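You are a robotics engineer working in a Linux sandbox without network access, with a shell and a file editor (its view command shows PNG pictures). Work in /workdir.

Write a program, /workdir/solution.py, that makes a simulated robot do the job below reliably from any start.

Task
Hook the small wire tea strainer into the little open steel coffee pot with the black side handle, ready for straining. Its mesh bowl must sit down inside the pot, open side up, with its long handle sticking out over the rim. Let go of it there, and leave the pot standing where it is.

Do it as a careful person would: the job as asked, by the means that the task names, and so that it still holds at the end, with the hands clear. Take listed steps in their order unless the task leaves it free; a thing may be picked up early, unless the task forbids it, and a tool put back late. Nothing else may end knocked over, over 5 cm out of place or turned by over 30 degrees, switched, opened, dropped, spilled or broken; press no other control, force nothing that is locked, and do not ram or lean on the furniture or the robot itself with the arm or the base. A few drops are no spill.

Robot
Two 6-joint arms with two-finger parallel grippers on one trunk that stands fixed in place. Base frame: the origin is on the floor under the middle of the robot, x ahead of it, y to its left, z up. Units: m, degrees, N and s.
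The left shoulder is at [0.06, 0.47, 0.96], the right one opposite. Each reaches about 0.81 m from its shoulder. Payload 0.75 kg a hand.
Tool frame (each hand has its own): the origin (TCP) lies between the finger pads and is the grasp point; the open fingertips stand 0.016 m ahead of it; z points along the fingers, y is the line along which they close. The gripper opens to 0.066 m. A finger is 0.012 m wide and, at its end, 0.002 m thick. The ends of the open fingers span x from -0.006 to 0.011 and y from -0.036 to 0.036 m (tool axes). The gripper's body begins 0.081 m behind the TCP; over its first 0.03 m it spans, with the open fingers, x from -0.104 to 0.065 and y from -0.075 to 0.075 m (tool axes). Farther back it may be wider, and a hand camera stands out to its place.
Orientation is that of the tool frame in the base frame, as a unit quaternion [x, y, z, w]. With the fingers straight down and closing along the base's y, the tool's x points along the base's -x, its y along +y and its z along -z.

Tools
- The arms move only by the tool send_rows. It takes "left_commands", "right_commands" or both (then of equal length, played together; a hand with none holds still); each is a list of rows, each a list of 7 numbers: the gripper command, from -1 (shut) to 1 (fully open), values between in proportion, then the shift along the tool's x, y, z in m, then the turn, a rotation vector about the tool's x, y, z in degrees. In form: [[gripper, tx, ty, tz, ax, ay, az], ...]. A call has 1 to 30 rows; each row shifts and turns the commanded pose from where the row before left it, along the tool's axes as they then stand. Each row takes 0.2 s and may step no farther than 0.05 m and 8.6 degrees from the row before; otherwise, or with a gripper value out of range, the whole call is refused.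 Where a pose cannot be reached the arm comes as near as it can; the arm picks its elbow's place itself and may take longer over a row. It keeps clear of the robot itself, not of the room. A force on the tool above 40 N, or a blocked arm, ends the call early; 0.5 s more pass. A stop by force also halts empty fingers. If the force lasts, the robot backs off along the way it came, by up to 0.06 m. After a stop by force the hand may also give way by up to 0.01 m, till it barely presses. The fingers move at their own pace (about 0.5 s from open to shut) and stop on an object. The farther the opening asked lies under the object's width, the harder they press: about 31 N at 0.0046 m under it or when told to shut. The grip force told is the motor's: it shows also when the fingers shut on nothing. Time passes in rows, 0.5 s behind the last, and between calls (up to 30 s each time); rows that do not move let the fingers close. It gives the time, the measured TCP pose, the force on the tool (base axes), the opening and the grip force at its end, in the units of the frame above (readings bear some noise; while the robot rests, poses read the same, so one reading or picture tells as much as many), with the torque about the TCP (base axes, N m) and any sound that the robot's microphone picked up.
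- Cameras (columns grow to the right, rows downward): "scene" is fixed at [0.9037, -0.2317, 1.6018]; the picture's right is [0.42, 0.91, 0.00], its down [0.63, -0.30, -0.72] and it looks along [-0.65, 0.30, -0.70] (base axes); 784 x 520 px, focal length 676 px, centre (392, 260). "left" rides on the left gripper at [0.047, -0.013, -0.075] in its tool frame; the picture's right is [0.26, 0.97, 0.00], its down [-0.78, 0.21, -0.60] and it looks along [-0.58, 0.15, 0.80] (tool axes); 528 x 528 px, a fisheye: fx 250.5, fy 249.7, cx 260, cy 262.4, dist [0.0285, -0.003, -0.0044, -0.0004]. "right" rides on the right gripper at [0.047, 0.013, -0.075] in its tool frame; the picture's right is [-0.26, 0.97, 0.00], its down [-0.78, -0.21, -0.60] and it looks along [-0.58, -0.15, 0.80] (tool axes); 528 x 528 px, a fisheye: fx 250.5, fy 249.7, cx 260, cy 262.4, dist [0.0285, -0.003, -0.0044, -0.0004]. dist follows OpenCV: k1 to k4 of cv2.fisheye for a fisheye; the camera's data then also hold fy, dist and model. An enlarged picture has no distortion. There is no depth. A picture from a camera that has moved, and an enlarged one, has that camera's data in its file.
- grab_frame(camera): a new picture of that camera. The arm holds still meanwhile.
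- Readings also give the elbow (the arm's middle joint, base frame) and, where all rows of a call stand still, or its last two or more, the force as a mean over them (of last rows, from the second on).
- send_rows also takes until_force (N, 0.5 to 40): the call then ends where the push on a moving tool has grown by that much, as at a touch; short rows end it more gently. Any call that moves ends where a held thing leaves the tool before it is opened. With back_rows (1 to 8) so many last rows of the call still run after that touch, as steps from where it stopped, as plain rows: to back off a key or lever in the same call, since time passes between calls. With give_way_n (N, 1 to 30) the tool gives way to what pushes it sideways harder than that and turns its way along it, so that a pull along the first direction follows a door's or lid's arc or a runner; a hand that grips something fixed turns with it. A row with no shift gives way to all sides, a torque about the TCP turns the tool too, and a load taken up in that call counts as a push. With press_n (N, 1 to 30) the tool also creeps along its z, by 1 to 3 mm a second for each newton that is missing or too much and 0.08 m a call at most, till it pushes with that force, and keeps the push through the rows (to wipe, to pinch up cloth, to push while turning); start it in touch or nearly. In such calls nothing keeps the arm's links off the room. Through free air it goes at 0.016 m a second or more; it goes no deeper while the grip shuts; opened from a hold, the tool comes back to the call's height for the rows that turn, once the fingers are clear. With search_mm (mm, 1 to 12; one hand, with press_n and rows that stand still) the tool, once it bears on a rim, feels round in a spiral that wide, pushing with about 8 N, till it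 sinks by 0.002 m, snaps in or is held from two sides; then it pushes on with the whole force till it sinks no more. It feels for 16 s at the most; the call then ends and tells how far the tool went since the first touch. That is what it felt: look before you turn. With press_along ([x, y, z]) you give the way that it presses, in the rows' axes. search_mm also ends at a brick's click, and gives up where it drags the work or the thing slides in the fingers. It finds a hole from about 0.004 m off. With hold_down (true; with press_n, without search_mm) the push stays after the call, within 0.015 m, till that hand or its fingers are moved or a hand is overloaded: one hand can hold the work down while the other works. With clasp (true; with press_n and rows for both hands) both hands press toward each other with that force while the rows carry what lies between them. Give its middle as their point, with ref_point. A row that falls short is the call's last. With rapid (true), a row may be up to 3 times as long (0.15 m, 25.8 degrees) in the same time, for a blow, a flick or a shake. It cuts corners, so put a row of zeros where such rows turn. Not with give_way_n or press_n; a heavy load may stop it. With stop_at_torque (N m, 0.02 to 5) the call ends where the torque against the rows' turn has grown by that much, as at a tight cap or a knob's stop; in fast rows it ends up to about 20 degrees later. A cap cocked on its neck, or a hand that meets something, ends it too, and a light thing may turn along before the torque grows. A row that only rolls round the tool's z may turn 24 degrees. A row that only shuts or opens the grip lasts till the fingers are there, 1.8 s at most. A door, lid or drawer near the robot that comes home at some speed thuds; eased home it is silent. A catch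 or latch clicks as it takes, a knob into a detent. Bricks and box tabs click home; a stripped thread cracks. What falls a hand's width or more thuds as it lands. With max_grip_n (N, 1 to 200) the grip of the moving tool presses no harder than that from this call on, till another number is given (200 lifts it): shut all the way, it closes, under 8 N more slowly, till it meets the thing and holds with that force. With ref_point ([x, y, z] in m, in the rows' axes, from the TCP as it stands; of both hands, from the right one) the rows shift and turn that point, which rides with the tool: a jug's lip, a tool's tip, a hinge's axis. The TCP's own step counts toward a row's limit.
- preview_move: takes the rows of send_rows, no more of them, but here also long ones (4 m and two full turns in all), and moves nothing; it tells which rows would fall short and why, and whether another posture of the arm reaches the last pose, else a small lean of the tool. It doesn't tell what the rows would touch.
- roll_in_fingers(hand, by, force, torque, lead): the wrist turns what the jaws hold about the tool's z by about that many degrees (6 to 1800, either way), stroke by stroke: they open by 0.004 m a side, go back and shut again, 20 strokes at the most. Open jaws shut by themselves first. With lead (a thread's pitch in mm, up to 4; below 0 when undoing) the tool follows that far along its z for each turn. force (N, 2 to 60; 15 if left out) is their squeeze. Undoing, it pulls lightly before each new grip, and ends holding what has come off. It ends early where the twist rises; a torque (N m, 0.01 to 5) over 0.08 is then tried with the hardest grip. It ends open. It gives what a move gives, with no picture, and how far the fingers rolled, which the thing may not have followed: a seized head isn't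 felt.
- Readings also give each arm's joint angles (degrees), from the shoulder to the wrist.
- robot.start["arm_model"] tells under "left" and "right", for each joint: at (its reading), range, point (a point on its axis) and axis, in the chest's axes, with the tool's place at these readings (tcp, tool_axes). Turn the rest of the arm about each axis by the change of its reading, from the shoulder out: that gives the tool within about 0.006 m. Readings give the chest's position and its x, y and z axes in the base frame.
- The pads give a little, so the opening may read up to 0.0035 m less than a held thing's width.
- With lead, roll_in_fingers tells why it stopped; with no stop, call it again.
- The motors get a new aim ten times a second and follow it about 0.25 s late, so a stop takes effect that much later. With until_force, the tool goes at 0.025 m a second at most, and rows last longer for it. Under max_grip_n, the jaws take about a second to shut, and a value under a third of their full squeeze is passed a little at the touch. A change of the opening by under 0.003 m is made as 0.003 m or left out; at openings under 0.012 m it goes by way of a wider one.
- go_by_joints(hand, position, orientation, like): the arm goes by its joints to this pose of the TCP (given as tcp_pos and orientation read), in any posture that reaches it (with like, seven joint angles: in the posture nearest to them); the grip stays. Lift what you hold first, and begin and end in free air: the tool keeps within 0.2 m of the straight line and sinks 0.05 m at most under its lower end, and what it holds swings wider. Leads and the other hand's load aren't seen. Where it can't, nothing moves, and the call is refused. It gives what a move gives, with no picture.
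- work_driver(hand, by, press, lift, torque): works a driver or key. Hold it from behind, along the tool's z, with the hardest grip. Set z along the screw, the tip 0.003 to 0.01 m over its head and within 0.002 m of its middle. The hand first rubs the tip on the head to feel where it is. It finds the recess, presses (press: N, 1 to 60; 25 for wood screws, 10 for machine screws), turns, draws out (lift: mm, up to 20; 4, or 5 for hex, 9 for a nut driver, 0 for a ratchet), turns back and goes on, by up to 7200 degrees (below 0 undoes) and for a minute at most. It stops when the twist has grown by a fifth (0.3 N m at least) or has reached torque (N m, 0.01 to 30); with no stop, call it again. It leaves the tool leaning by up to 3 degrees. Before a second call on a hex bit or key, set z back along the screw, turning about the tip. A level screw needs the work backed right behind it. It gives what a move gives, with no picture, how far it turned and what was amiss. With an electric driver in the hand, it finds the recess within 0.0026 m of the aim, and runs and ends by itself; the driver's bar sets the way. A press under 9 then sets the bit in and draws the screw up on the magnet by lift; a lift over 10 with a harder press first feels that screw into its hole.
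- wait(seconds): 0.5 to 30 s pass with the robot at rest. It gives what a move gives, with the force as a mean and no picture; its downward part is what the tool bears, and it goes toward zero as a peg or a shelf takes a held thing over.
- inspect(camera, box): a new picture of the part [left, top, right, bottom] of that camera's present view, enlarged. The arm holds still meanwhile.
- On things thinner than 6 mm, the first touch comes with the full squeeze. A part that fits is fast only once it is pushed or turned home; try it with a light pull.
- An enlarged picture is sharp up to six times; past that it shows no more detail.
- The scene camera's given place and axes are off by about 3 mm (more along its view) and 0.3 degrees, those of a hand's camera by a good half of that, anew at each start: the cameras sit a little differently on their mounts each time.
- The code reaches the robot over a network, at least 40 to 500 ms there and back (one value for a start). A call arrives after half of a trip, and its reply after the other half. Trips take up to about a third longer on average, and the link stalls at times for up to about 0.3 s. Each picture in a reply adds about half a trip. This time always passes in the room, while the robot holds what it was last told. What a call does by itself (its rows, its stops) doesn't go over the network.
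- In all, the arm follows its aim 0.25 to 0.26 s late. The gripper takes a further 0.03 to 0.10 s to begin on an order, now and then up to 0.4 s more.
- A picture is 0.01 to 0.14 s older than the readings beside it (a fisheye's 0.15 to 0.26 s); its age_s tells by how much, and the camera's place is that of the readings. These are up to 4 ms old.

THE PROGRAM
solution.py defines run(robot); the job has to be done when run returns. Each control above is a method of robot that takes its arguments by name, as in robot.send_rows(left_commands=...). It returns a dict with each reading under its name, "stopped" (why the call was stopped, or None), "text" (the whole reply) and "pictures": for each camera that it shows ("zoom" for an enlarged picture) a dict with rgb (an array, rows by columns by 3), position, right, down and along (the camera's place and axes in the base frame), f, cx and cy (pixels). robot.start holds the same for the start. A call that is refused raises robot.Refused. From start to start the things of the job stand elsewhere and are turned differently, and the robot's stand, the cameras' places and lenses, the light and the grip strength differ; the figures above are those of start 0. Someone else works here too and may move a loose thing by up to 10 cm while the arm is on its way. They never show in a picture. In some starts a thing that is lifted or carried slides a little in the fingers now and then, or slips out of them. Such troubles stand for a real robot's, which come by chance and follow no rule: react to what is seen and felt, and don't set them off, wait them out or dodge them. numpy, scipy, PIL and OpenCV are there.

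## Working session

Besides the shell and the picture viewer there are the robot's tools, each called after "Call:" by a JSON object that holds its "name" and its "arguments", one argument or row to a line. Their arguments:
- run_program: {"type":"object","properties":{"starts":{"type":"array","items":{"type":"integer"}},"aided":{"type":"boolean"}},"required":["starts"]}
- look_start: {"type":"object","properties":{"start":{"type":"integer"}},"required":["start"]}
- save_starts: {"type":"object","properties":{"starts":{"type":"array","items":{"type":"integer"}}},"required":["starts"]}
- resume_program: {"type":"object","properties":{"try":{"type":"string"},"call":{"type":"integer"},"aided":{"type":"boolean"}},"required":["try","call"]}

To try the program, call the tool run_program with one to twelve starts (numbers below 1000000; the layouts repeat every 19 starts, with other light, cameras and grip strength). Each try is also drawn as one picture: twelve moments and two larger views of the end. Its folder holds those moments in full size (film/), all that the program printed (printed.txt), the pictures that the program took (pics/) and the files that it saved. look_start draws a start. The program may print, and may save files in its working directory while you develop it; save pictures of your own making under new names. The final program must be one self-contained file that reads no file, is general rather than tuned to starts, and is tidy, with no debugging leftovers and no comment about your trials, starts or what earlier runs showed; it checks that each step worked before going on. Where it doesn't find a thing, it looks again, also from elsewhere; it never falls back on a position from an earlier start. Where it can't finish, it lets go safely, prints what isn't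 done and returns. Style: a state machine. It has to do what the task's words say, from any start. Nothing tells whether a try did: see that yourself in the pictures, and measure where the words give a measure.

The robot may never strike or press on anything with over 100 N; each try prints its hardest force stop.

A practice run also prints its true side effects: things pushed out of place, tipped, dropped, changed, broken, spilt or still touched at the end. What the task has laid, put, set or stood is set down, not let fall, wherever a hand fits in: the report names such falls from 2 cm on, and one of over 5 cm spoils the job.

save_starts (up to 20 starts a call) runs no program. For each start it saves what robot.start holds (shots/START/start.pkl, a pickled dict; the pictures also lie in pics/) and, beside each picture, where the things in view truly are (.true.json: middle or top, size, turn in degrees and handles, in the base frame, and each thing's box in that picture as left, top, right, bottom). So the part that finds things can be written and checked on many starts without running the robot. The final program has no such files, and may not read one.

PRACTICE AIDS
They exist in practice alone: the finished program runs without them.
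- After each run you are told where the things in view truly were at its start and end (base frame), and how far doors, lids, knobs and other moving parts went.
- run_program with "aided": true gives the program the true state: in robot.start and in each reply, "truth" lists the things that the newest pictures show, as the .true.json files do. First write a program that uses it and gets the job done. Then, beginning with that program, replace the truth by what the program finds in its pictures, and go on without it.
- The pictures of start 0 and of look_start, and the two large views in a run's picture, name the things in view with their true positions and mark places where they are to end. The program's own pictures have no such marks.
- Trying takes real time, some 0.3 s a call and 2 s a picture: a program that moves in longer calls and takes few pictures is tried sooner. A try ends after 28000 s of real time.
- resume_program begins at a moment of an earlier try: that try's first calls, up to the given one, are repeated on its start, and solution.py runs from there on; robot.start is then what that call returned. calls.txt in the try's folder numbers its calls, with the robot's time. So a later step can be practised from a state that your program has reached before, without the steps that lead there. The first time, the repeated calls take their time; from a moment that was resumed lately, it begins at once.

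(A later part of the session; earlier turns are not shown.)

```bash
cd /workdir/runs; sed -n '/^CARRY/,$p' 010_start14/log.txt | grep -v bias | cut -c1-210; echo; grep -h "miss" 010_start9/log.txt | cut -c1-150
```

```text
CARRY call 25 t=28.3 open 0.0198 | true S ([0.549, 0.188, 0.924], 109.0, 0) P ([0.505, -0.058, 0.931], 114.0, 0)
   left t=38.6 at [ 410.  -55. 1035.] miss [-0.7  0.1 -2.1] [-0.2  0.4  0.2] trim [ 0.1 -0.1  0.  -0.  -0.   0.2  0.1] span 0.557 open 0.0198
INSERT call 27 t=38.6 open 0.0198 | true S ([0.456, -0.071, 1.024], 164.0, 2) P ([0.505, -0.058, 0.931], 114.0, 0)
      #28 scene strainer q 0.58 ring 0.61 hdl 0.52 n 169 2.9px/mm d [-1.2 -7.2 14.6] [-0.3 -1.9 -0.2]
      #28 scene pot      q 0.63 ring 0.64 hdl 0.00 n  81 2.6px/mm d [ 1.  -5.2  5.5] [0.9 0.3 5.1]
      #29 right strainer q 0.50 ring 0.57 hdl 0.33 n 149 2.0px/mm d [-1.9 -1.4 12.4] [-1.3 -2.8 -0.1]
      #29 right pot      q 0.59 ring 0.63 hdl 0.37 n 112 1.7px/mm d [ 0.8 -0.6  3.7] [ 0.4 -0.   3.2]
      #30 left  strainer q 0.47 ring 0.50 hdl 0.43 n 121 2.1px/mm d [-1.  -0.3 -2. ] [ 2.8 -0.3 -6.9]
      #30 left  pot      q 0.65 ring 0.73 hdl 0.17 n 112 1.8px/mm d [  3.5   1.3 -10.9] [ 0.3 -0.5  3.2]
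    fused S [ 513.6  -86.2 1052.3] yaw 164.0 tilt 1.1 mid [ 455.  -69. 1027.] P [516.6 -86.3 944.8] yaw 116.2 tilt 0.1 foot [-2.1 -0.1 58.5] | true S ([0.455, -0.071, 1.024], 164.0, 2) P ([0.505, -0.058, 0.931]
   left t=43.7 at [ 407.  -63. 1006.] miss [-0.9 -0.6 -0.3] [-0.2  0.4 -0.1] trim [ 0.1 -0.1  0.  -0.  -0.2  0.2  0.1] span 0.545 open 0.0198
      #32 scene strainer q 0.58 ring 0.60 hdl 0.54 n 169 3.6px/mm d [ 1.5 -7.5  5.3] [-0.2  0.3 -0. ]
      #32 scene pot      q 0.50 ring 0.52 hdl 0.23 n  90 3.4px/mm d [ 0.2 -4.2  7.2] [ 5.6  1.9 -1.1]
      #33 right strainer q 0.55 ring 0.60 hdl 0.41 n 142 2.2px/mm d [-0.8 -3.1  0.5] [-1.4 -0.6 -0.3]
      #33 right pot      q 0.49 ring 0.58 hdl 0.17 n  79 2.0px/mm d [-1.1 -1.2  0.6] [-0.6  0.5  0.1]
    fused S [ 515.   -87.8 1012.3] yaw 163.8 tilt 1.3 mid [456. -71. 987.] P [516. -85. 945.] yaw 115.7 tilt 0.2 foot [-0.3 -3.8 18.4] | true S ([0.457, -0.073, 0.984], 164.0, 2) P ([0.505, -0.058, 0.931], 114.
   left t=46.8 at [408. -61. 992.] miss [-0.3 -0.8 -2.8] [-0.   0.2  0.1] trim [ 0.1 -0.2  0.   0.  -0.2  0.2 -0. ] span 0.539 open 0.0198
      #35 scene strainer q 0.57 ring 0.58 hdl 0.53 n 168 3.8px/mm d [ 1.  -7.1  5.7] [ 0.5  0.6 -0. ]
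      #35 scene pot      q 0.51 ring 0.54 hdl 0.13 n  91 3.6px/mm d [ 2.1 -5.   1.8] [-2.  -2.  -2.3]
      #36 right strainer q 0.53 ring 0.58 hdl 0.41 n 143 2.2px/mm d [-1.5 -1.5  1. ] [-0.5 -0.4 -2.2]
      #36 right pot      q 0.51 ring 0.59 hdl 0.18 n  79 2.0px/mm d [-2.5 -3.2  1.6] [-1.9  2.  -0.4]
    fused S [ 515.4  -87.9 1000.6] yaw 163.3 tilt 1.0 mid [457. -71. 975.] P [517.5 -87.3 944.8] yaw 115.1 tilt 0.1 foot [-1.8 -1.5  6.8] | true S ([0.456, -0.07, 0.971], 164.0, 1) P ([0.505, -0.058, 0.931], 11
   left t=49.7 at [409. -62. 993.] miss [-1.  -0.5 -1.6] [ 0.1 -0.   0. ] trim [-0.  -0.2  0.  -0.  -0.2  0.2 -0.1] span 0.538 open 0.0198
      #38 scene strainer q 0.56 ring 0.58 hdl 0.52 n 168 3.8px/mm d [ 0.9 -4.7  4.1] [0.5 0.6 0.5]
      #38 scene pot      q 0.49 ring 0.52 hdl 0.15 n  92 3.5px/mm d [ 0.8 -3.5  2.8] [-2.  -2.4 -1.9]
      #39 right strainer q 0.53 ring 0.58 hdl 0.39 n 144 2.1px/mm d [ 0.1 -0.1 -0.4] [-0.6 -0.2 -1.4]
      #39 right pot      q 0.56 ring 0.63 hdl 0.27 n  80 2.0px/mm d [-1.9 -2.4  2.3] [-2.1  1.7 -0.3]
    fused S [ 516.3  -87.6 1000.3] yaw 163.4 tilt 0.8 mid [457. -70. 975.] P [517.8 -87.7 944.8] yaw 114.8 tilt 0.0 foot [-1.4 -0.6  6.5] | true S ([0.457, -0.069, 0.971], 164.0, 1) P ([0.505, -0.058, 0.931], 1
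   left t=53.3 at [411. -62. 971.] miss [ 0.1 -0.3  2.8] [ 0.  -0.1 -0.1] trim [-0.  -0.2  0.   0.1 -0.2  0.1  0.1] span 0.532 open 0.0198
      #41 scene strainer q 0.48 ring 0.49 hdl 0.48 n 160 3.6px/mm d [ 0.3 -3.   2.2] [0.4 0.5 0.2]
      #41 scene pot      q 0.43 ring 0.42 hdl 0.49 n  95 3.5px/mm d [ 0.4 -5.6  7.2] [ 0.2 -0.4 -0.8]
      #42 right strainer q 0.44 ring 0.47 hdl 0.36 n 136 2.2px/mm d [-1.8 -2.6  0.6] [-0.8  0.6  1.3]
      #42 right pot      q 0.57 ring 0.67 hdl 0.18 n  79 2.1px/mm d [-0.6 -1.1  1.6] [-1.   0.5  0.5]
    fused S [517.4 -86.6 975.6] yaw 163.8 tilt 0.8 mid [458. -70. 951.] P [517.2 -86.9 944.9] yaw 114.7 tilt 0.1 foot [ -0.   -0.3 -18.4] | true S ([0.459, -0.069, 0.947], 164.0, 1) P ([0.505, -0.058, 0.931], 1
   left t=56.9 at [410. -63. 945.] miss [-0.  -0.7 -0.6] [-0.1  0.1 -0.1] trim [-0.  -0.2  0.   0.1 -0.3  0.1  0.1] span 0.527 open 0.0198
      #44 scene strainer q 0.46 ring 0.45 hdl 0.47 n 160 3.1px/mm d [ 1.  -4.2  3.7] [ 0.7  0.2 -0.7]
      #44 scene pot      q 0.54 ring 0.54 hdl 0.51 n 112 3.1px/mm d [ 0.9 -4.5  5. ] [ 0.4 -0.4 -0.5]
      #45 right strainer q 0.41 ring 0.43 hdl 0.36 n 144 2.1px/mm d [-1.5 -2.9  1.7] [-0.1 -0.3 -0.2]
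      #45 right pot      q 0.46 ring 0.49 hdl 0.27 n 112 2.0px/mm d [ 4.   5.  -1.6] [-1.3  0.8  2.7]
    fused S [517.2 -86.6 948.5] yaw 163.3 tilt 0.6 mid [458. -69. 924.] P [517.3 -86.4 945. ] yaw 114.9 tilt 0.1 foot [ -0.5  -0.5 -45.6] | true S ([0.458, -0.07, 0.923], 163.0, 1) P ([0.505, -0.058, 0.931], 11
RELEASE call 45 t=56.9 open 0.0198 | true S ([0.458, -0.07, 0.923], 163.0, 1) P ([0.505, -0.058, 0.931], 114.0, 0)
RETREAT call 46 t=60.6 open 0.066 | true S ([0.457, -0.069, 0.923], 162.0, 6) P ([0.505, -0.058, 0.931], 114.0, 0)
   left t=63.7 at [ 410.  -59. 1031.] miss [0.2 2.2 0.8] [ 0.1 -0.   0.3] trim [ 0.  -0.1  0.   0.  -0.2  0.   0. ] span 0.552 open 0.066
   left t=66.3 at [ 365.  340. 1229.] miss [ 4.8  0.2 -1.3] [0.2 0.2 0. ] trim [0. 0. 0. 0. 0. 0. 0.] span 0.466 open 0.066
VERIFY call 48 t=66.3 open 0.066 | true S ([0.457, -0.069, 0.923], 162.0, 6) P ([0.505, -0.058, 0.931], 114.0, 0)
      #49 scene strainer q 0.46 ring 0.45 hdl 0.47 n 180 3.1px/mm d [ 1.3 -5.9  0.7] [ 2.5  5.2 -1.9]
      #49 scene pot      q 0.55 ring 0.55 hdl 0.54 n 112 3.1px/mm d [-0.1 -2.2  2.3] [ 1.5  0.5 -0.6]
      #50 right strainer q 0.37 ring 0.39 hdl 0.32 n 158 2.1px/mm d [-3.  -5.6 -1.7] [ 2.   5.3 -1.7]
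      #50 right pot      q 0.49 ring 0.51 hdl 0.35 n 112 2.1px/mm d [-0.1  0.1 -2.5] [-1.  -0.3  0.1]
    fused S [517.6 -87.9 944.4] yaw 161.5 tilt 6.0 mid [457. -68. 926.] P [517.  -86.6 945.1] yaw 114.6 tilt 0.1 foot [ -4.2   0.5 -49.4] | true S ([0.457, -0.069, 0.923], 162.0, 6) P ([0.505, -0.058, 0.931], 1
FINISH call 50 t=66.3 open 0.066 | true S ([0.457, -0.069, 0.923], 162.0, 6) P ([0.505, -0.058, 0.931], 114.0, 0)
END 50 66.3 | true S ([0.457, -0.069, 0.923], 162.0, 6) P ([0.505, -0.058, 0.931], 114.0, 0)

   left t=2.2 at [ 363.  340. 1228.] miss [ 3.  -0.3 -2. ] [ 0.4  0.5 -0. ] trim [0. 0. 0. 0. 0. 0. 0.] span 0.450 open 0.0659
   right t=4.6 at [ 363. -340. 1228.] miss [ 2.8  0.4 -1.5] [-0.4  0.5 -0.1] trim [0. 0. 0. 0. 0. 0. 0.] span 0.450 open 0.0659
   left t=13.2 at [ 577.   90. 1039.] miss [-1.6  3.2 10.4] [-0.2 -0.4 -0.1] trim [0. 0. 0. 0. 0. 0. 0.] span 0.558 open 0.0659
   left t=17.4 at [576.  87. 981.] miss [-0.8 -0.5  2.3] [ 0.  -0.2 -0.2] trim [-0.   0.1  0.  -0.   0.  -0.   0. ] span 0.542 open 0.0659
   left t=20.2 at [577.  88. 955.] miss [0.3 0.6 1.2] [ 0.   0.  -0.2] trim [ 0.   0.1  0.   0.1  0.  -0.2  0.1] span 0.530 open 0.0659
   left t=22.8 at [578.  88. 929.] miss [ 0.9  1.  -0.4] [ 0.1 -0.1  0.4] trim [ 0.   0.1  0.   0.   0.2 -0.  -0.1] span 0.521 open 0.0659
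   left t=27.5 at [577.  87. 943.] miss [-2.   0.3 -5.4] [ 0.2  0.4 -0.2] trim [ 0.   0.   0.  -0.2 -0.   0.   0.1] span 0.524 open 0.0067
   left t=34.1 at [597.  78. 948.] miss [0.1 0.1 0.4] [ 0.   0.  -0.1] trim [ 0.   0.1  0.  -0.2 -0.1  0.   0.3] span 0.542 open 0.0066
   left t=36.9 at [598.  78. 946.] miss [ 1.   0.  -2.2] [-0.2  0.   0.5] trim [ 0.  -0.1  0.  -0.2  0.1  0.1 -0.1] span 0.541 open 0.0066
   left t=39.9 at [597.  77. 935.] miss [-0.7 -0.5  2. ] [-0.2 -0.   0. ] trim [ 0.   0.   0.  -0.2  0.   0.  -0.1] span 0.537 open 0.0066
   left t=45.1 at [ 598.   77. 1028.] miss [ 1.8 -0.4 -2.5] [ 0.1 -0.   0.3] trim [ 0.  -0.2  0.   0.   0.2 -0.  -0.2] span 0.566 open 0.0659
   left t=47.3 at [ 365.  340. 1229.] miss [ 4.6 -0.2 -0.8] [0.5 0.1 0.4] trim [0. 0. 0. 0. 0. 0. 0.] span 0.446 open 0.0659
   left t=51.9 at [ 570.  202. 1039.] miss [-2.6  3.3  8.7] [-0.1 -0.6  0.3] trim [0. 0. 0. 0. 0. 0. 0.] span 0.542 open 0.0659
   left t=55.9 at [573. 200. 979.] miss [-0.1  0.8 -1.4] [0.4 0.1 0.2] trim [-0.   0.   0.  -0.   0.2  0.  -0.1] span 0.526 open 0.0659
   left t=58.8 at [573. 200. 954.] miss [-0.   0.6 -0.5] [ 0.  -0.  -0.1] trim [ 0.   0.   0.  -0.1  0.1  0.  -0.1] span 0.515 open 0.0659
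   left t=61.5 at [574. 200. 932.] miss [1.5 0.5 1.9] [-0.1 -0.2  0.4] trim [ 0.   0.1  0.  -0.1  0.2  0.1 -0.2] span 0.508 open 0.0659
   left t=66.3 at [575. 199. 949.] miss [ 0.1 -0.2 -3.4] [ 0.2  0.3 -0.3] trim [ 0.  -0.1  0.   0.   0.2  0.1 -0.1] span 0.515 open 0.0211
   left t=73.5 at [ 475.   35. 1043.] miss [-0.5  1.   0.9] [-0.3 -0.1 -0. ] trim [ 0.1  0.   0.  -0.2  0.1  0.3 -0. ] span 0.539 open 0.0211
   left t=77.5 at [ 477.   31. 1018.] miss [-0.9 -1.5  0.5] [-0.1  0.   0.1] trim [-0.   0.   0.  -0.1  0.2  0.2 -0.2] span 0.534 open 0.0211
   left t=80.5 at [ 478.   33. 1005.] miss [ 0.   1.3 -1.2] [0.3 0.  0.1] trim [-0.   0.   0.  -0.2  0.3  0.2 -0.3] span 0.527 open 0.0211
   left t=83.9 at [476.  31. 981.] miss [-1.4 -1.4  1.5] [-0.2  0.1  0. ] trim [-0.1  0.1  0.  -0.2  0.2  0.2 -0.4] span 0.519 open 0.0211
   left t=87.3 at [478.  33. 957.] miss [1.3 0.7 0.6] [ 0.1 -0.  -0.2] trim [ 0.   0.   0.  -0.1  0.2  0.1 -0.2] span 0.510 open 0.0211
   left t=93.4 at [ 477.   33. 1028.] miss [ 0.6  0.2 -1.7] [ 0.1 -0.2  0.1] trim [-0.   0.   0.  -0.2  0.3  0.2 -0.2] span 0.537 open 0.0659
   left t=95.4 at [ 365.  339. 1229.] miss [ 4.8 -0.7 -0.7] [0.2 0.2 0.3] trim [0. 0. 0. 0. 0. 0. 0.] span 0.444 open 0.0659
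```

Call:
{"name": "run_program", "arguments": {
  "starts": [1002,1003,1004,1005,1006,1007,1008,1009,1010,1011,1012,1013],
  "aided": true
}}

```text
start 1002: the program ran to its end; ended at 61 s after 47 calls; force stops 0; side effects: none; picture: runs/011_start1002/film.png
truly, at the start (base frame, m): tea strainer middle [0.549, 0.188, 0.906], turned 109.0 degrees; coffee pot top [0.518, -0.087, 0.884], turned 114.0 degrees; little coffee pot middle [0.505, -0.058, 0.931], turned 114.0 degrees; hand towel middle [0.051, 1.025, 1.17], its own corners [[-0.004, 1.108, 1.045], [0.087, 0.944, 1.049], [0.109, 0.956, 1.068], [0.0, 1.106, 1.074]], 6% lying open
truly, at the end (base frame, m): tea strainer middle [0.457, -0.07, 0.923], turned 163.0 degrees; coffee pot top [0.518, -0.087, 0.884], turned 114.0 degrees; nutcracker lever middle [0.74, 0.234, 1.054], turned to -49.9 degrees (shut -50.0, open 18.0); little coffee pot middle [0.505, -0.058, 0.931], turned 114.0 degrees
truly, parts that move: nutcracker lever turns from -50 (shut) to 18 (open) degrees: -49.9 at the start, -49.9 to -49.9 on the way, -49.9 at the end; cutlery drawer slides from 0 (shut) to 350 (open) mm: 0 at the start, 0 to 0 on the way, 0 at the end; spoon drawer slides from 0 (shut) to 350 (open) mm: 0 at the start, 0 to 0 on the way, 0 at the end
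Done: the strainer sits in the pot.

start 1003: the program ran to its end; ended at 45 s after 46 calls; force stops 0; side effects: none; picture: runs/011_start1003/film.png
truly, at the start (base frame, m): tea strainer middle [0.58, 0.136, 0.906], turned 115.0 degrees; coffee pot top [0.483, -0.061, 0.884], turned 160.0 degrees; little coffee pot middle [0.454, -0.05, 0.931], turned 160.0 degrees
truly, at the end (base frame, m): tea strainer middle [0.461, -0.002, 0.923], turned 110.0 degrees; coffee pot top [0.483, -0.061, 0.884], turned 160.0 degrees; little coffee pot middle [0.454, -0.05, 0.931], turned 160.0 degrees
truly, parts that move: nutcracker lever turns from -50 (shut) to 18 (open) degrees: -49.9 at the start, -49.9 to -49.9 on the way, -49.9 at the end; cutlery drawer slides from 0 (shut) to 350 (open) mm: 0 at the start, 0 to 0 on the way, 0 at the end; spoon drawer slides from 0 (shut) to 350 (open) mm: 0 at the start, 0 to 0 on the way, 0 at the end
Done: the strainer sits in the pot.

start 1004: the program ran to its end; ended at 45 s after 46 calls; force stops 0; side effects: none; picture: runs/011_start1004/film.png
truly, at the start (base frame, m): tea strainer middle [0.486, 0.136, 0.906], turned 79.0 degrees; coffee pot top [0.586, -0.045, 0.884], turned -85.0 degrees
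truly, at the end (base frame, m): tea strainer middle [0.544, 0.004, 0.91], turned 131.0 degrees; coffee pot top [0.586, -0.045, 0.884], turned -85.0 degrees; nutcracker lever middle [0.74, 0.184, 1.054], turned to -49.9 degrees (shut -50.0, open 18.0)
truly, parts that move: nutcracker lever turns from -50 (shut) to 18 (open) degrees: -49.9 at the start, -49.9 to -49.9 on the way, -49.9 at the end; cutlery drawer slides from 0 (shut) to 350 (open) mm: 0 at the start, 0 to 0 on the way, 0 at the end; spoon drawer slides from 0 (shut) to 350 (open) mm: 0 at the start, 0 to 0 on the way, 0 at the end
Done: the strainer sits in the pot.

start 1005: the program ran to its end; ended at 51 s after 47 calls; force stops 0; side effects: none; picture: runs/011_start1005/film.png
truly, at the start (base frame, m): tea strainer middle [0.536, 0.147, 0.906], turned -146.0 degrees; coffee pot top [0.543, -0.104, 0.884], turned 86.0 degrees; little coffee pot middle [0.545, -0.073, 0.931], turned 86.0 degrees
truly, at the end (base frame, m): tea strainer middle [0.49, -0.07, 0.923], turned 147.0 degrees; coffee pot top [0.543, -0.104, 0.884], turned 86.0 degrees; nutcracker lever middle [0.74, 0.234, 1.054], turned to -49.9 degrees (shut -50.0, open 18.0); little coffee pot middle [0.545, -0.073, 0.931], turned 86.0 degrees
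truly, parts that move: nutcracker lever turns from -50 (shut) to 18 (open) degrees: -49.9 at the start, -49.9 to -49.9 on the way, -49.9 at the end; cutlery drawer slides from 0 (shut) to 350 (open) mm: 0 at the start, 0 to 0 on the way, 0 at the end
Done: the strainer sits in the pot.

start 1006: the program ran to its end; ended at 46 s after 46 calls; force stops 0; side effects: none; picture: runs/011_start1006/film.png
truly, at the start (base frame, m): tea strainer middle [0.591, 0.215, 0.906], turned 108.0 degrees; little coffee pot middle [0.573, -0.04, 0.931], turned -40.0 degrees
truly, at the end (base frame, m): tea strainer middle [0.523, 0.038, 0.923], turned 115.0 degrees; coffee pot top [0.549, -0.02, 0.884], turned -40.0 degrees; nutcracker lever middle [0.74, 0.184, 1.054], turned to -49.9 degrees (shut -50.0, open 18.0)
truly, parts that move: nutcracker lever turns from -50 (shut) to 18 (open) degrees: -49.9 at the start, -49.9 to -49.9 on the way, -49.9 at the end; cutlery drawer slides from 0 (shut) to 350 (open) mm: 0 at the start, 0 to 0 on the way, 0 at the end; scale needle turns from 0 (shut) to 360 (open) degrees: -0 at the start, -0 to -0 on the way, -0 at the end; spoon drawer slides from 0 (shut) to 350 (open) mm: 0 at the start, 0 to 0 on the way, 0 at the end
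Done: the strainer sits in the pot.

start 1007: the program ran to its end; ended at 46 s after 46 calls; force stops 0; side effects: none; picture: runs/011_start1007/film.png
truly, at the start (base frame, m): tea strainer middle [0.515, 0.118, 0.906], turned 155.0 degrees; coffee pot top [0.481, -0.117, 0.884], turned 86.0 degrees; little coffee pot middle [0.483, -0.086, 0.931], turned 86.0 degrees
truly, at the end (base frame, m): tea strainer middle [0.436, -0.072, 0.923], turned 135.0 degrees; coffee pot top [0.481, -0.117, 0.884], turned 86.0 degrees; little coffee pot middle [0.483, -0.086, 0.931], turned 86.0 degrees
truly, parts that move: nutcracker lever turns from -50 (shut) to 18 (open) degrees: -49.9 at the start, -49.9 to -49.9 on the way, -49.9 at the end; cutlery drawer slides from 0 (shut) to 350 (open) mm: 0 at the start, 0 to 0 on the way, 0 at the end; spoon drawer slides from 0 (shut) to 350 (open) mm: 0 at the start, 0 to 0 on the way, 0 at the end
Done: the strainer sits in the pot.

start 1008: the program ran to its end; ended at 49 s after 49 calls; force stops 0; side effects: none; picture: runs/011_start1008/film.png
truly, at the start (base frame, m): tea strainer middle [0.44, 0.303, 0.906], turned 95.0 degrees; coffee pot top [0.437, 0.039, 0.884], turned -2.0 degrees; little coffee pot middle [0.468, 0.038, 0.931], turned -2.0 degrees
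truly, at the end (base frame, m): tea strainer middle [0.432, 0.102, 0.923], turned 95.0 degrees; coffee pot top [0.437, 0.039, 0.884], turned -2.0 degrees; nutcracker lever middle [0.74, 0.234, 1.054], turned to -49.9 degrees (shut -50.0, open 18.0); little coffee pot middle [0.468, 0.038, 0.931], turned -2.0 degrees
truly, parts that move: nutcracker lever turns from -50 (shut) to 18 (open) degrees: -49.9 at the start, -49.9 to -49.9 on the way, -49.9 at the end; cutlery drawer slides from 0 (shut) to 350 (open) mm: 0 at the start, 0 to 0 on the way, 0 at the end; spoon drawer slides from 0 (shut) to 350 (open) mm: 0 at the start, 0 to 0 on the way, 0 at the end
Done: the strainer sits in the pot.

start 1009: the program ran to its end; ended at 55 s after 47 calls; force stops 0; side effects: none; picture: runs/011_start1009/film.png
truly, at the start (base frame, m): tea strainer middle [0.528, 0.109, 0.906], turned 154.0 degrees; coffee pot top [0.512, -0.153, 0.884], turned 105.0 degrees; little coffee pot middle [0.504, -0.123, 0.931], turned 105.0 degrees
truly, at the end (base frame, m): tea strainer middle [0.453, -0.129, 0.923], turned 156.0 degrees; coffee pot top [0.512, -0.153, 0.884], turned 105.0 degrees; little coffee pot middle [0.504, -0.123, 0.931], turned 105.0 degrees; nutcracker lever middle [0.74, 0.184, 1.054], turned to -49.9 degrees (shut -50.0, open 18.0)
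truly, parts that move: nutcracker lever turns from -50 (shut) to 18 (open) degrees: -49.9 at the start, -49.9 to -49.9 on the way, -49.9 at the end; cutlery drawer slides from 0 (shut) to 350 (open) mm: 0 at the start, 0 to 0 on the way, 0 at the end; spoon drawer slides from 0 (shut) to 350 (open) mm: 0 at the start, 0 to 0 on the way, 0 at the end
Done: the strainer sits in the pot.

start 1010: the program ran to its end; ended at 52 s after 49 calls; force stops 0; side effects: none; picture: runs/011_start1010/film.png
truly, at the start (base frame, m): tea strainer middle [0.575, 0.14, 0.906], turned 141.0 degrees; coffee pot top [0.438, -0.034, 0.884], turned -95.0 degrees; little coffee pot middle [0.435, -0.065, 0.931], turned -95.0 degrees
truly, at the end (base frame, m): tea strainer middle [0.389, 0.006, 0.923], turned 141.0 degrees; coffee pot top [0.438, -0.034, 0.884], turned -95.0 degrees; little coffee pot middle [0.435, -0.065, 0.931], turned -95.0 degrees
truly, parts that move: nutcracker lever turns from -50 (shut) to 18 (open) degrees: -49.9 at the start, -49.9 to -49.9 on the way, -49.9 at the end; cutlery drawer slides from 0 (shut) to 350 (open) mm: 0 at the start, 0 to 0 on the way, 0 at the end; spoon drawer slides from 0 (shut) to 350 (open) mm: 0 at the start, 0 to 0 on the way, 0 at the end
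Done: the strainer sits in the pot.

start 1011: the program ran to its end; ended at 97 s after 74 calls; force stops 0; side effects: none; picture: runs/011_start1011/film.png
truly, at the start (base frame, m): tea strainer middle [0.485, 0.26, 0.906], turned 28.0 degrees; little coffee pot middle [0.549, -0.043, 0.931], turned -48.0 degrees
truly, at the end (base frame, m): tea strainer middle [0.508, 0.04, 0.923], turned 108.0 degrees; coffee pot top [0.528, -0.02, 0.884], turned -48.0 degrees; nutcracker lever middle [0.74, 0.234, 1.054], turned to -49.9 degrees (shut -50.0, open 18.0)
truly, parts that move: nutcracker lever turns from -50 (shut) to 18 (open) degrees: -49.9 at the start, -49.9 to -49.9 on the way, -49.9 at the end; cutlery drawer slides from 0 (shut) to 350 (open) mm: 0 at the start, 0 to 0 on the way, 0 at the end; spoon drawer slides from 0 (shut) to 350 (open) mm: 0 at the start, 0 to 0 on the way, 0 at the end
Done: the strainer sits in the pot.

start 1012: the program ran to its end; ended at 49 s after 46 calls; force stops 0; side effects: none; picture: runs/011_start1012/film.png
truly, at the start (base frame, m): tea strainer middle [0.532, 0.157, 0.906], turned 88.0 degrees; coffee pot top [0.448, -0.029, 0.884], turned -46.0 degrees; little coffee pot middle [0.47, -0.051, 0.931], turned -46.0 degrees
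truly, at the end (base frame, m): tea strainer middle [0.448, 0.035, 0.923], turned 90.0 degrees; coffee pot top [0.448, -0.029, 0.884], turned -46.0 degrees; little coffee pot middle [0.47, -0.051, 0.931], turned -46.0 degrees; nutcracker lever middle [0.74, 0.184, 1.054], turned to -49.9 degrees (shut -50.0, open 18.0)
truly, parts that move: nutcracker lever turns from -50 (shut) to 18 (open) degrees: -49.9 at the start, -49.9 to -49.9 on the way, -49.9 at the end; cutlery drawer slides from 0 (shut) to 350 (open) mm: 0 at the start, 0 to 0 on the way, 0 at the end; spoon drawer slides from 0 (shut) to 350 (open) mm: 0 at the start, 0 to 0 on the way, 0 at the end
Done: the strainer sits in the pot.

start 1013: the program ran to its end; ended at 95 s after 77 calls; force stops 0; side effects: none; picture: runs/011_start1013/film.png
truly, at the start (base frame, m): tea strainer middle [0.511, 0.163, 0.906], turned 20.0 degrees; coffee pot top [0.441, -0.041, 0.884], turned -92.0 degrees; little coffee pot middle [0.44, -0.072, 0.931], turned -92.0 degrees
truly, at the end (base frame, m): tea strainer middle [0.447, 0.022, 0.923], turned 84.0 degrees; coffee pot top [0.441, -0.041, 0.884], turned -92.0 degrees; little coffee pot middle [0.44, -0.072, 0.931], turned -92.0 degrees; nutcracker lever middle [0.74, 0.184, 1.054], turned to -49.9 degrees (shut -50.0, open 18.0)
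truly, parts that move: nutcracker lever turns from -50 (shut) to 18 (open) degrees: -49.9 at the start, -49.9 to -49.9 on the way, -49.9 at the end; cutlery drawer slides from 0 (shut) to 350 (open) mm: 0 at the start, 0 to 0 on the way, 0 at the end; spoon drawer slides from 0 (shut) to 350 (open) mm: 0 at the start, 0 to 0 on the way, 0 at the end
Done: the strainer sits in the pot.
```

```bash
cd /workdir/runs; sed -n '/^CARRY/,$p' 011_start1004/log.txt | grep -v "bias\|^      #" | cut -c1-210; grep -c TROUBLE 011_*/log.txt | tr '\n' ' '; ls 011_start1004/film
```

```text
CARRY call 25 t=21.3 open 0.021 | true S ([0.488, 0.135, 0.925], 79.0, 0) P ([0.589, -0.076, 0.931], -85.0, 0)
   left t=27.5 at [ 521.   33. 1039.] miss [-1.3 -0.9  0.8] [-0.2  0.2 -0.1] trim [-0.1 -0.1  0.   0.1  0.1  0.2 -0. ] span 0.556 open 0.021
INSERT call 26 t=27.5 open 0.021 | true S ([0.546, 0.001, 1.012], 129.0, 1) P ([0.589, -0.076, 0.931], -85.0, 0)
    fused S [ 585.5  -48.  1037. ] yaw 128.8 tilt 1.0 mid [ 547.    0. 1013.] P [586.2 -45.3 944.4] yaw -86.1 tilt 0.1 foot [-1.4 -2.3 43.6] | true S ([0.546, 0.001, 1.011], 129.0, 1) P ([0.589, -0.076, 0.931],
   left t=30.6 at [ 524.   33. 1020.] miss [0.3 0.2 6. ] [-0.6 -0.2  0. ] trim [-0.1  0.1  0.   0.2 -0.1  0.1  0.1] span 0.548 open 0.021
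    fused S [ 588.5  -45.8 1019.9] yaw 128.5 tilt 0.5 mid [550.   2. 996.] P [585.3 -45.6 944.4] yaw -85.8 tilt 0.1 foot [ 2.8 -0.3 26.5] | true S ([0.549, 0.003, 0.994], 129.0, 1) P ([0.589, -0.076, 0.931], -8
   left t=32.9 at [ 522.   33. 1000.] miss [-0.1 -0.3 -1.4] [0. 0. 0.] trim [-0.1  0.   0.   0.1 -0.1  0.2  0.1] span 0.539 open 0.021
    fused S [ 586.3  -45.9 1000.4] yaw 128.7 tilt 0.7 mid [548.   2. 976.] P [586.9 -45.4 944.4] yaw -85.7 tilt 0.1 foot [-1.2 -0.5  7.1] | true S ([0.546, 0.003, 0.974], 129.0, 1) P ([0.589, -0.076, 0.931], -8
   left t=35.5 at [524.  34. 970.] miss [ 0.3  0.8 -3.8] [0.2 0.3 0.2] trim [-0.1 -0.1  0.   0.1 -0.   0.2 -0. ] span 0.531 open 0.021
    fused S [587.6 -43.7 969.7] yaw 129.0 tilt 0.7 mid [549.   4. 946.] P [586.1 -45.  944.4] yaw -85.7 tilt 0.0 foot [  1.    1.6 -23.7] | true S ([0.547, 0.005, 0.944], 130.0, 1) P ([0.589, -0.076, 0.931], -8
   left t=37.9 at [521.  35. 951.] miss [-1.2  1.2 -1.2] [0.2 0.3 0.2] trim [-0.1 -0.   0.  -0.   0.   0.1 -0.2] span 0.525 open 0.021
    fused S [583.9 -43.8 945.8] yaw 129.1 tilt 1.0 mid [545.   4. 922.] P [585.4 -45.3 944.5] yaw -85.8 tilt 0.1 foot [ -2.2   2.  -47.7] | true S ([0.545, 0.005, 0.924], 130.0, 2) P ([0.589, -0.076, 0.931], -8
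RELEASE call 41 t=37.9 open 0.021 | true S ([0.545, 0.005, 0.924], 130.0, 2) P ([0.589, -0.076, 0.931], -85.0, 0)
RETREAT call 42 t=40.3 open 0.0659 | true S ([0.544, 0.004, 0.91], 131.0, 0) P ([0.589, -0.076, 0.931], -85.0, 0)
   left t=42.9 at [ 521.   35. 1029.] miss [ 0.3  0.3 -1.1] [ 0.1 -0.2 -0.2] trim [-0.1  0.   0.  -0.2  0.   0.2 -0. ] span 0.551 open 0.0659
   left t=44.8 at [ 364.  340. 1229.] miss [ 4.3 -0.1 -0.8] [ 0.4 -0.   0.5] trim [0. 0. 0. 0. 0. 0. 0.] span 0.450 open 0.0659
VERIFY call 44 t=44.8 open 0.0659 | true S ([0.544, 0.004, 0.91], 131.0, 0) P None
    fused S [583.9 -43.2 937.9] yaw 130.4 tilt 1.7 mid [544.   3. 913.] P [584.1 -45.6 944.5] yaw -83.8 tilt 0.0 foot [ -1.    1.1 -55.6] | true S ([0.544, 0.004, 0.91], 131.0, 0) P None
FINISH call 46 t=44.8 open 0.0659 | true S ([0.544, 0.004, 0.91], 131.0, 0) P None
END 46 44.8 | true S ([0.544, 0.004, 0.91], 131.0, 0) P None
011_start1002/log.txt:0 011_start1003/log.txt:0 011_start1004/log.txt:0 011_start1005/log.txt:0 011_start1006/log.txt:0 011_start1007/log.txt:0 011_start1008/log.txt:0 011_start1009/log.txt:0 011_start1010/log.txt:0 011_start1011/log.txt:0 011_start1012/log.txt:0 011_start1013/log.txt:0 00_0s.png
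01_4s.png
02_5s.png
03_5s.png
04_13s.png
05_20s.png
06_27s.png
07_33s.png
08_38s.png
09_38s.png
10_45s.png
11_45s.png
```

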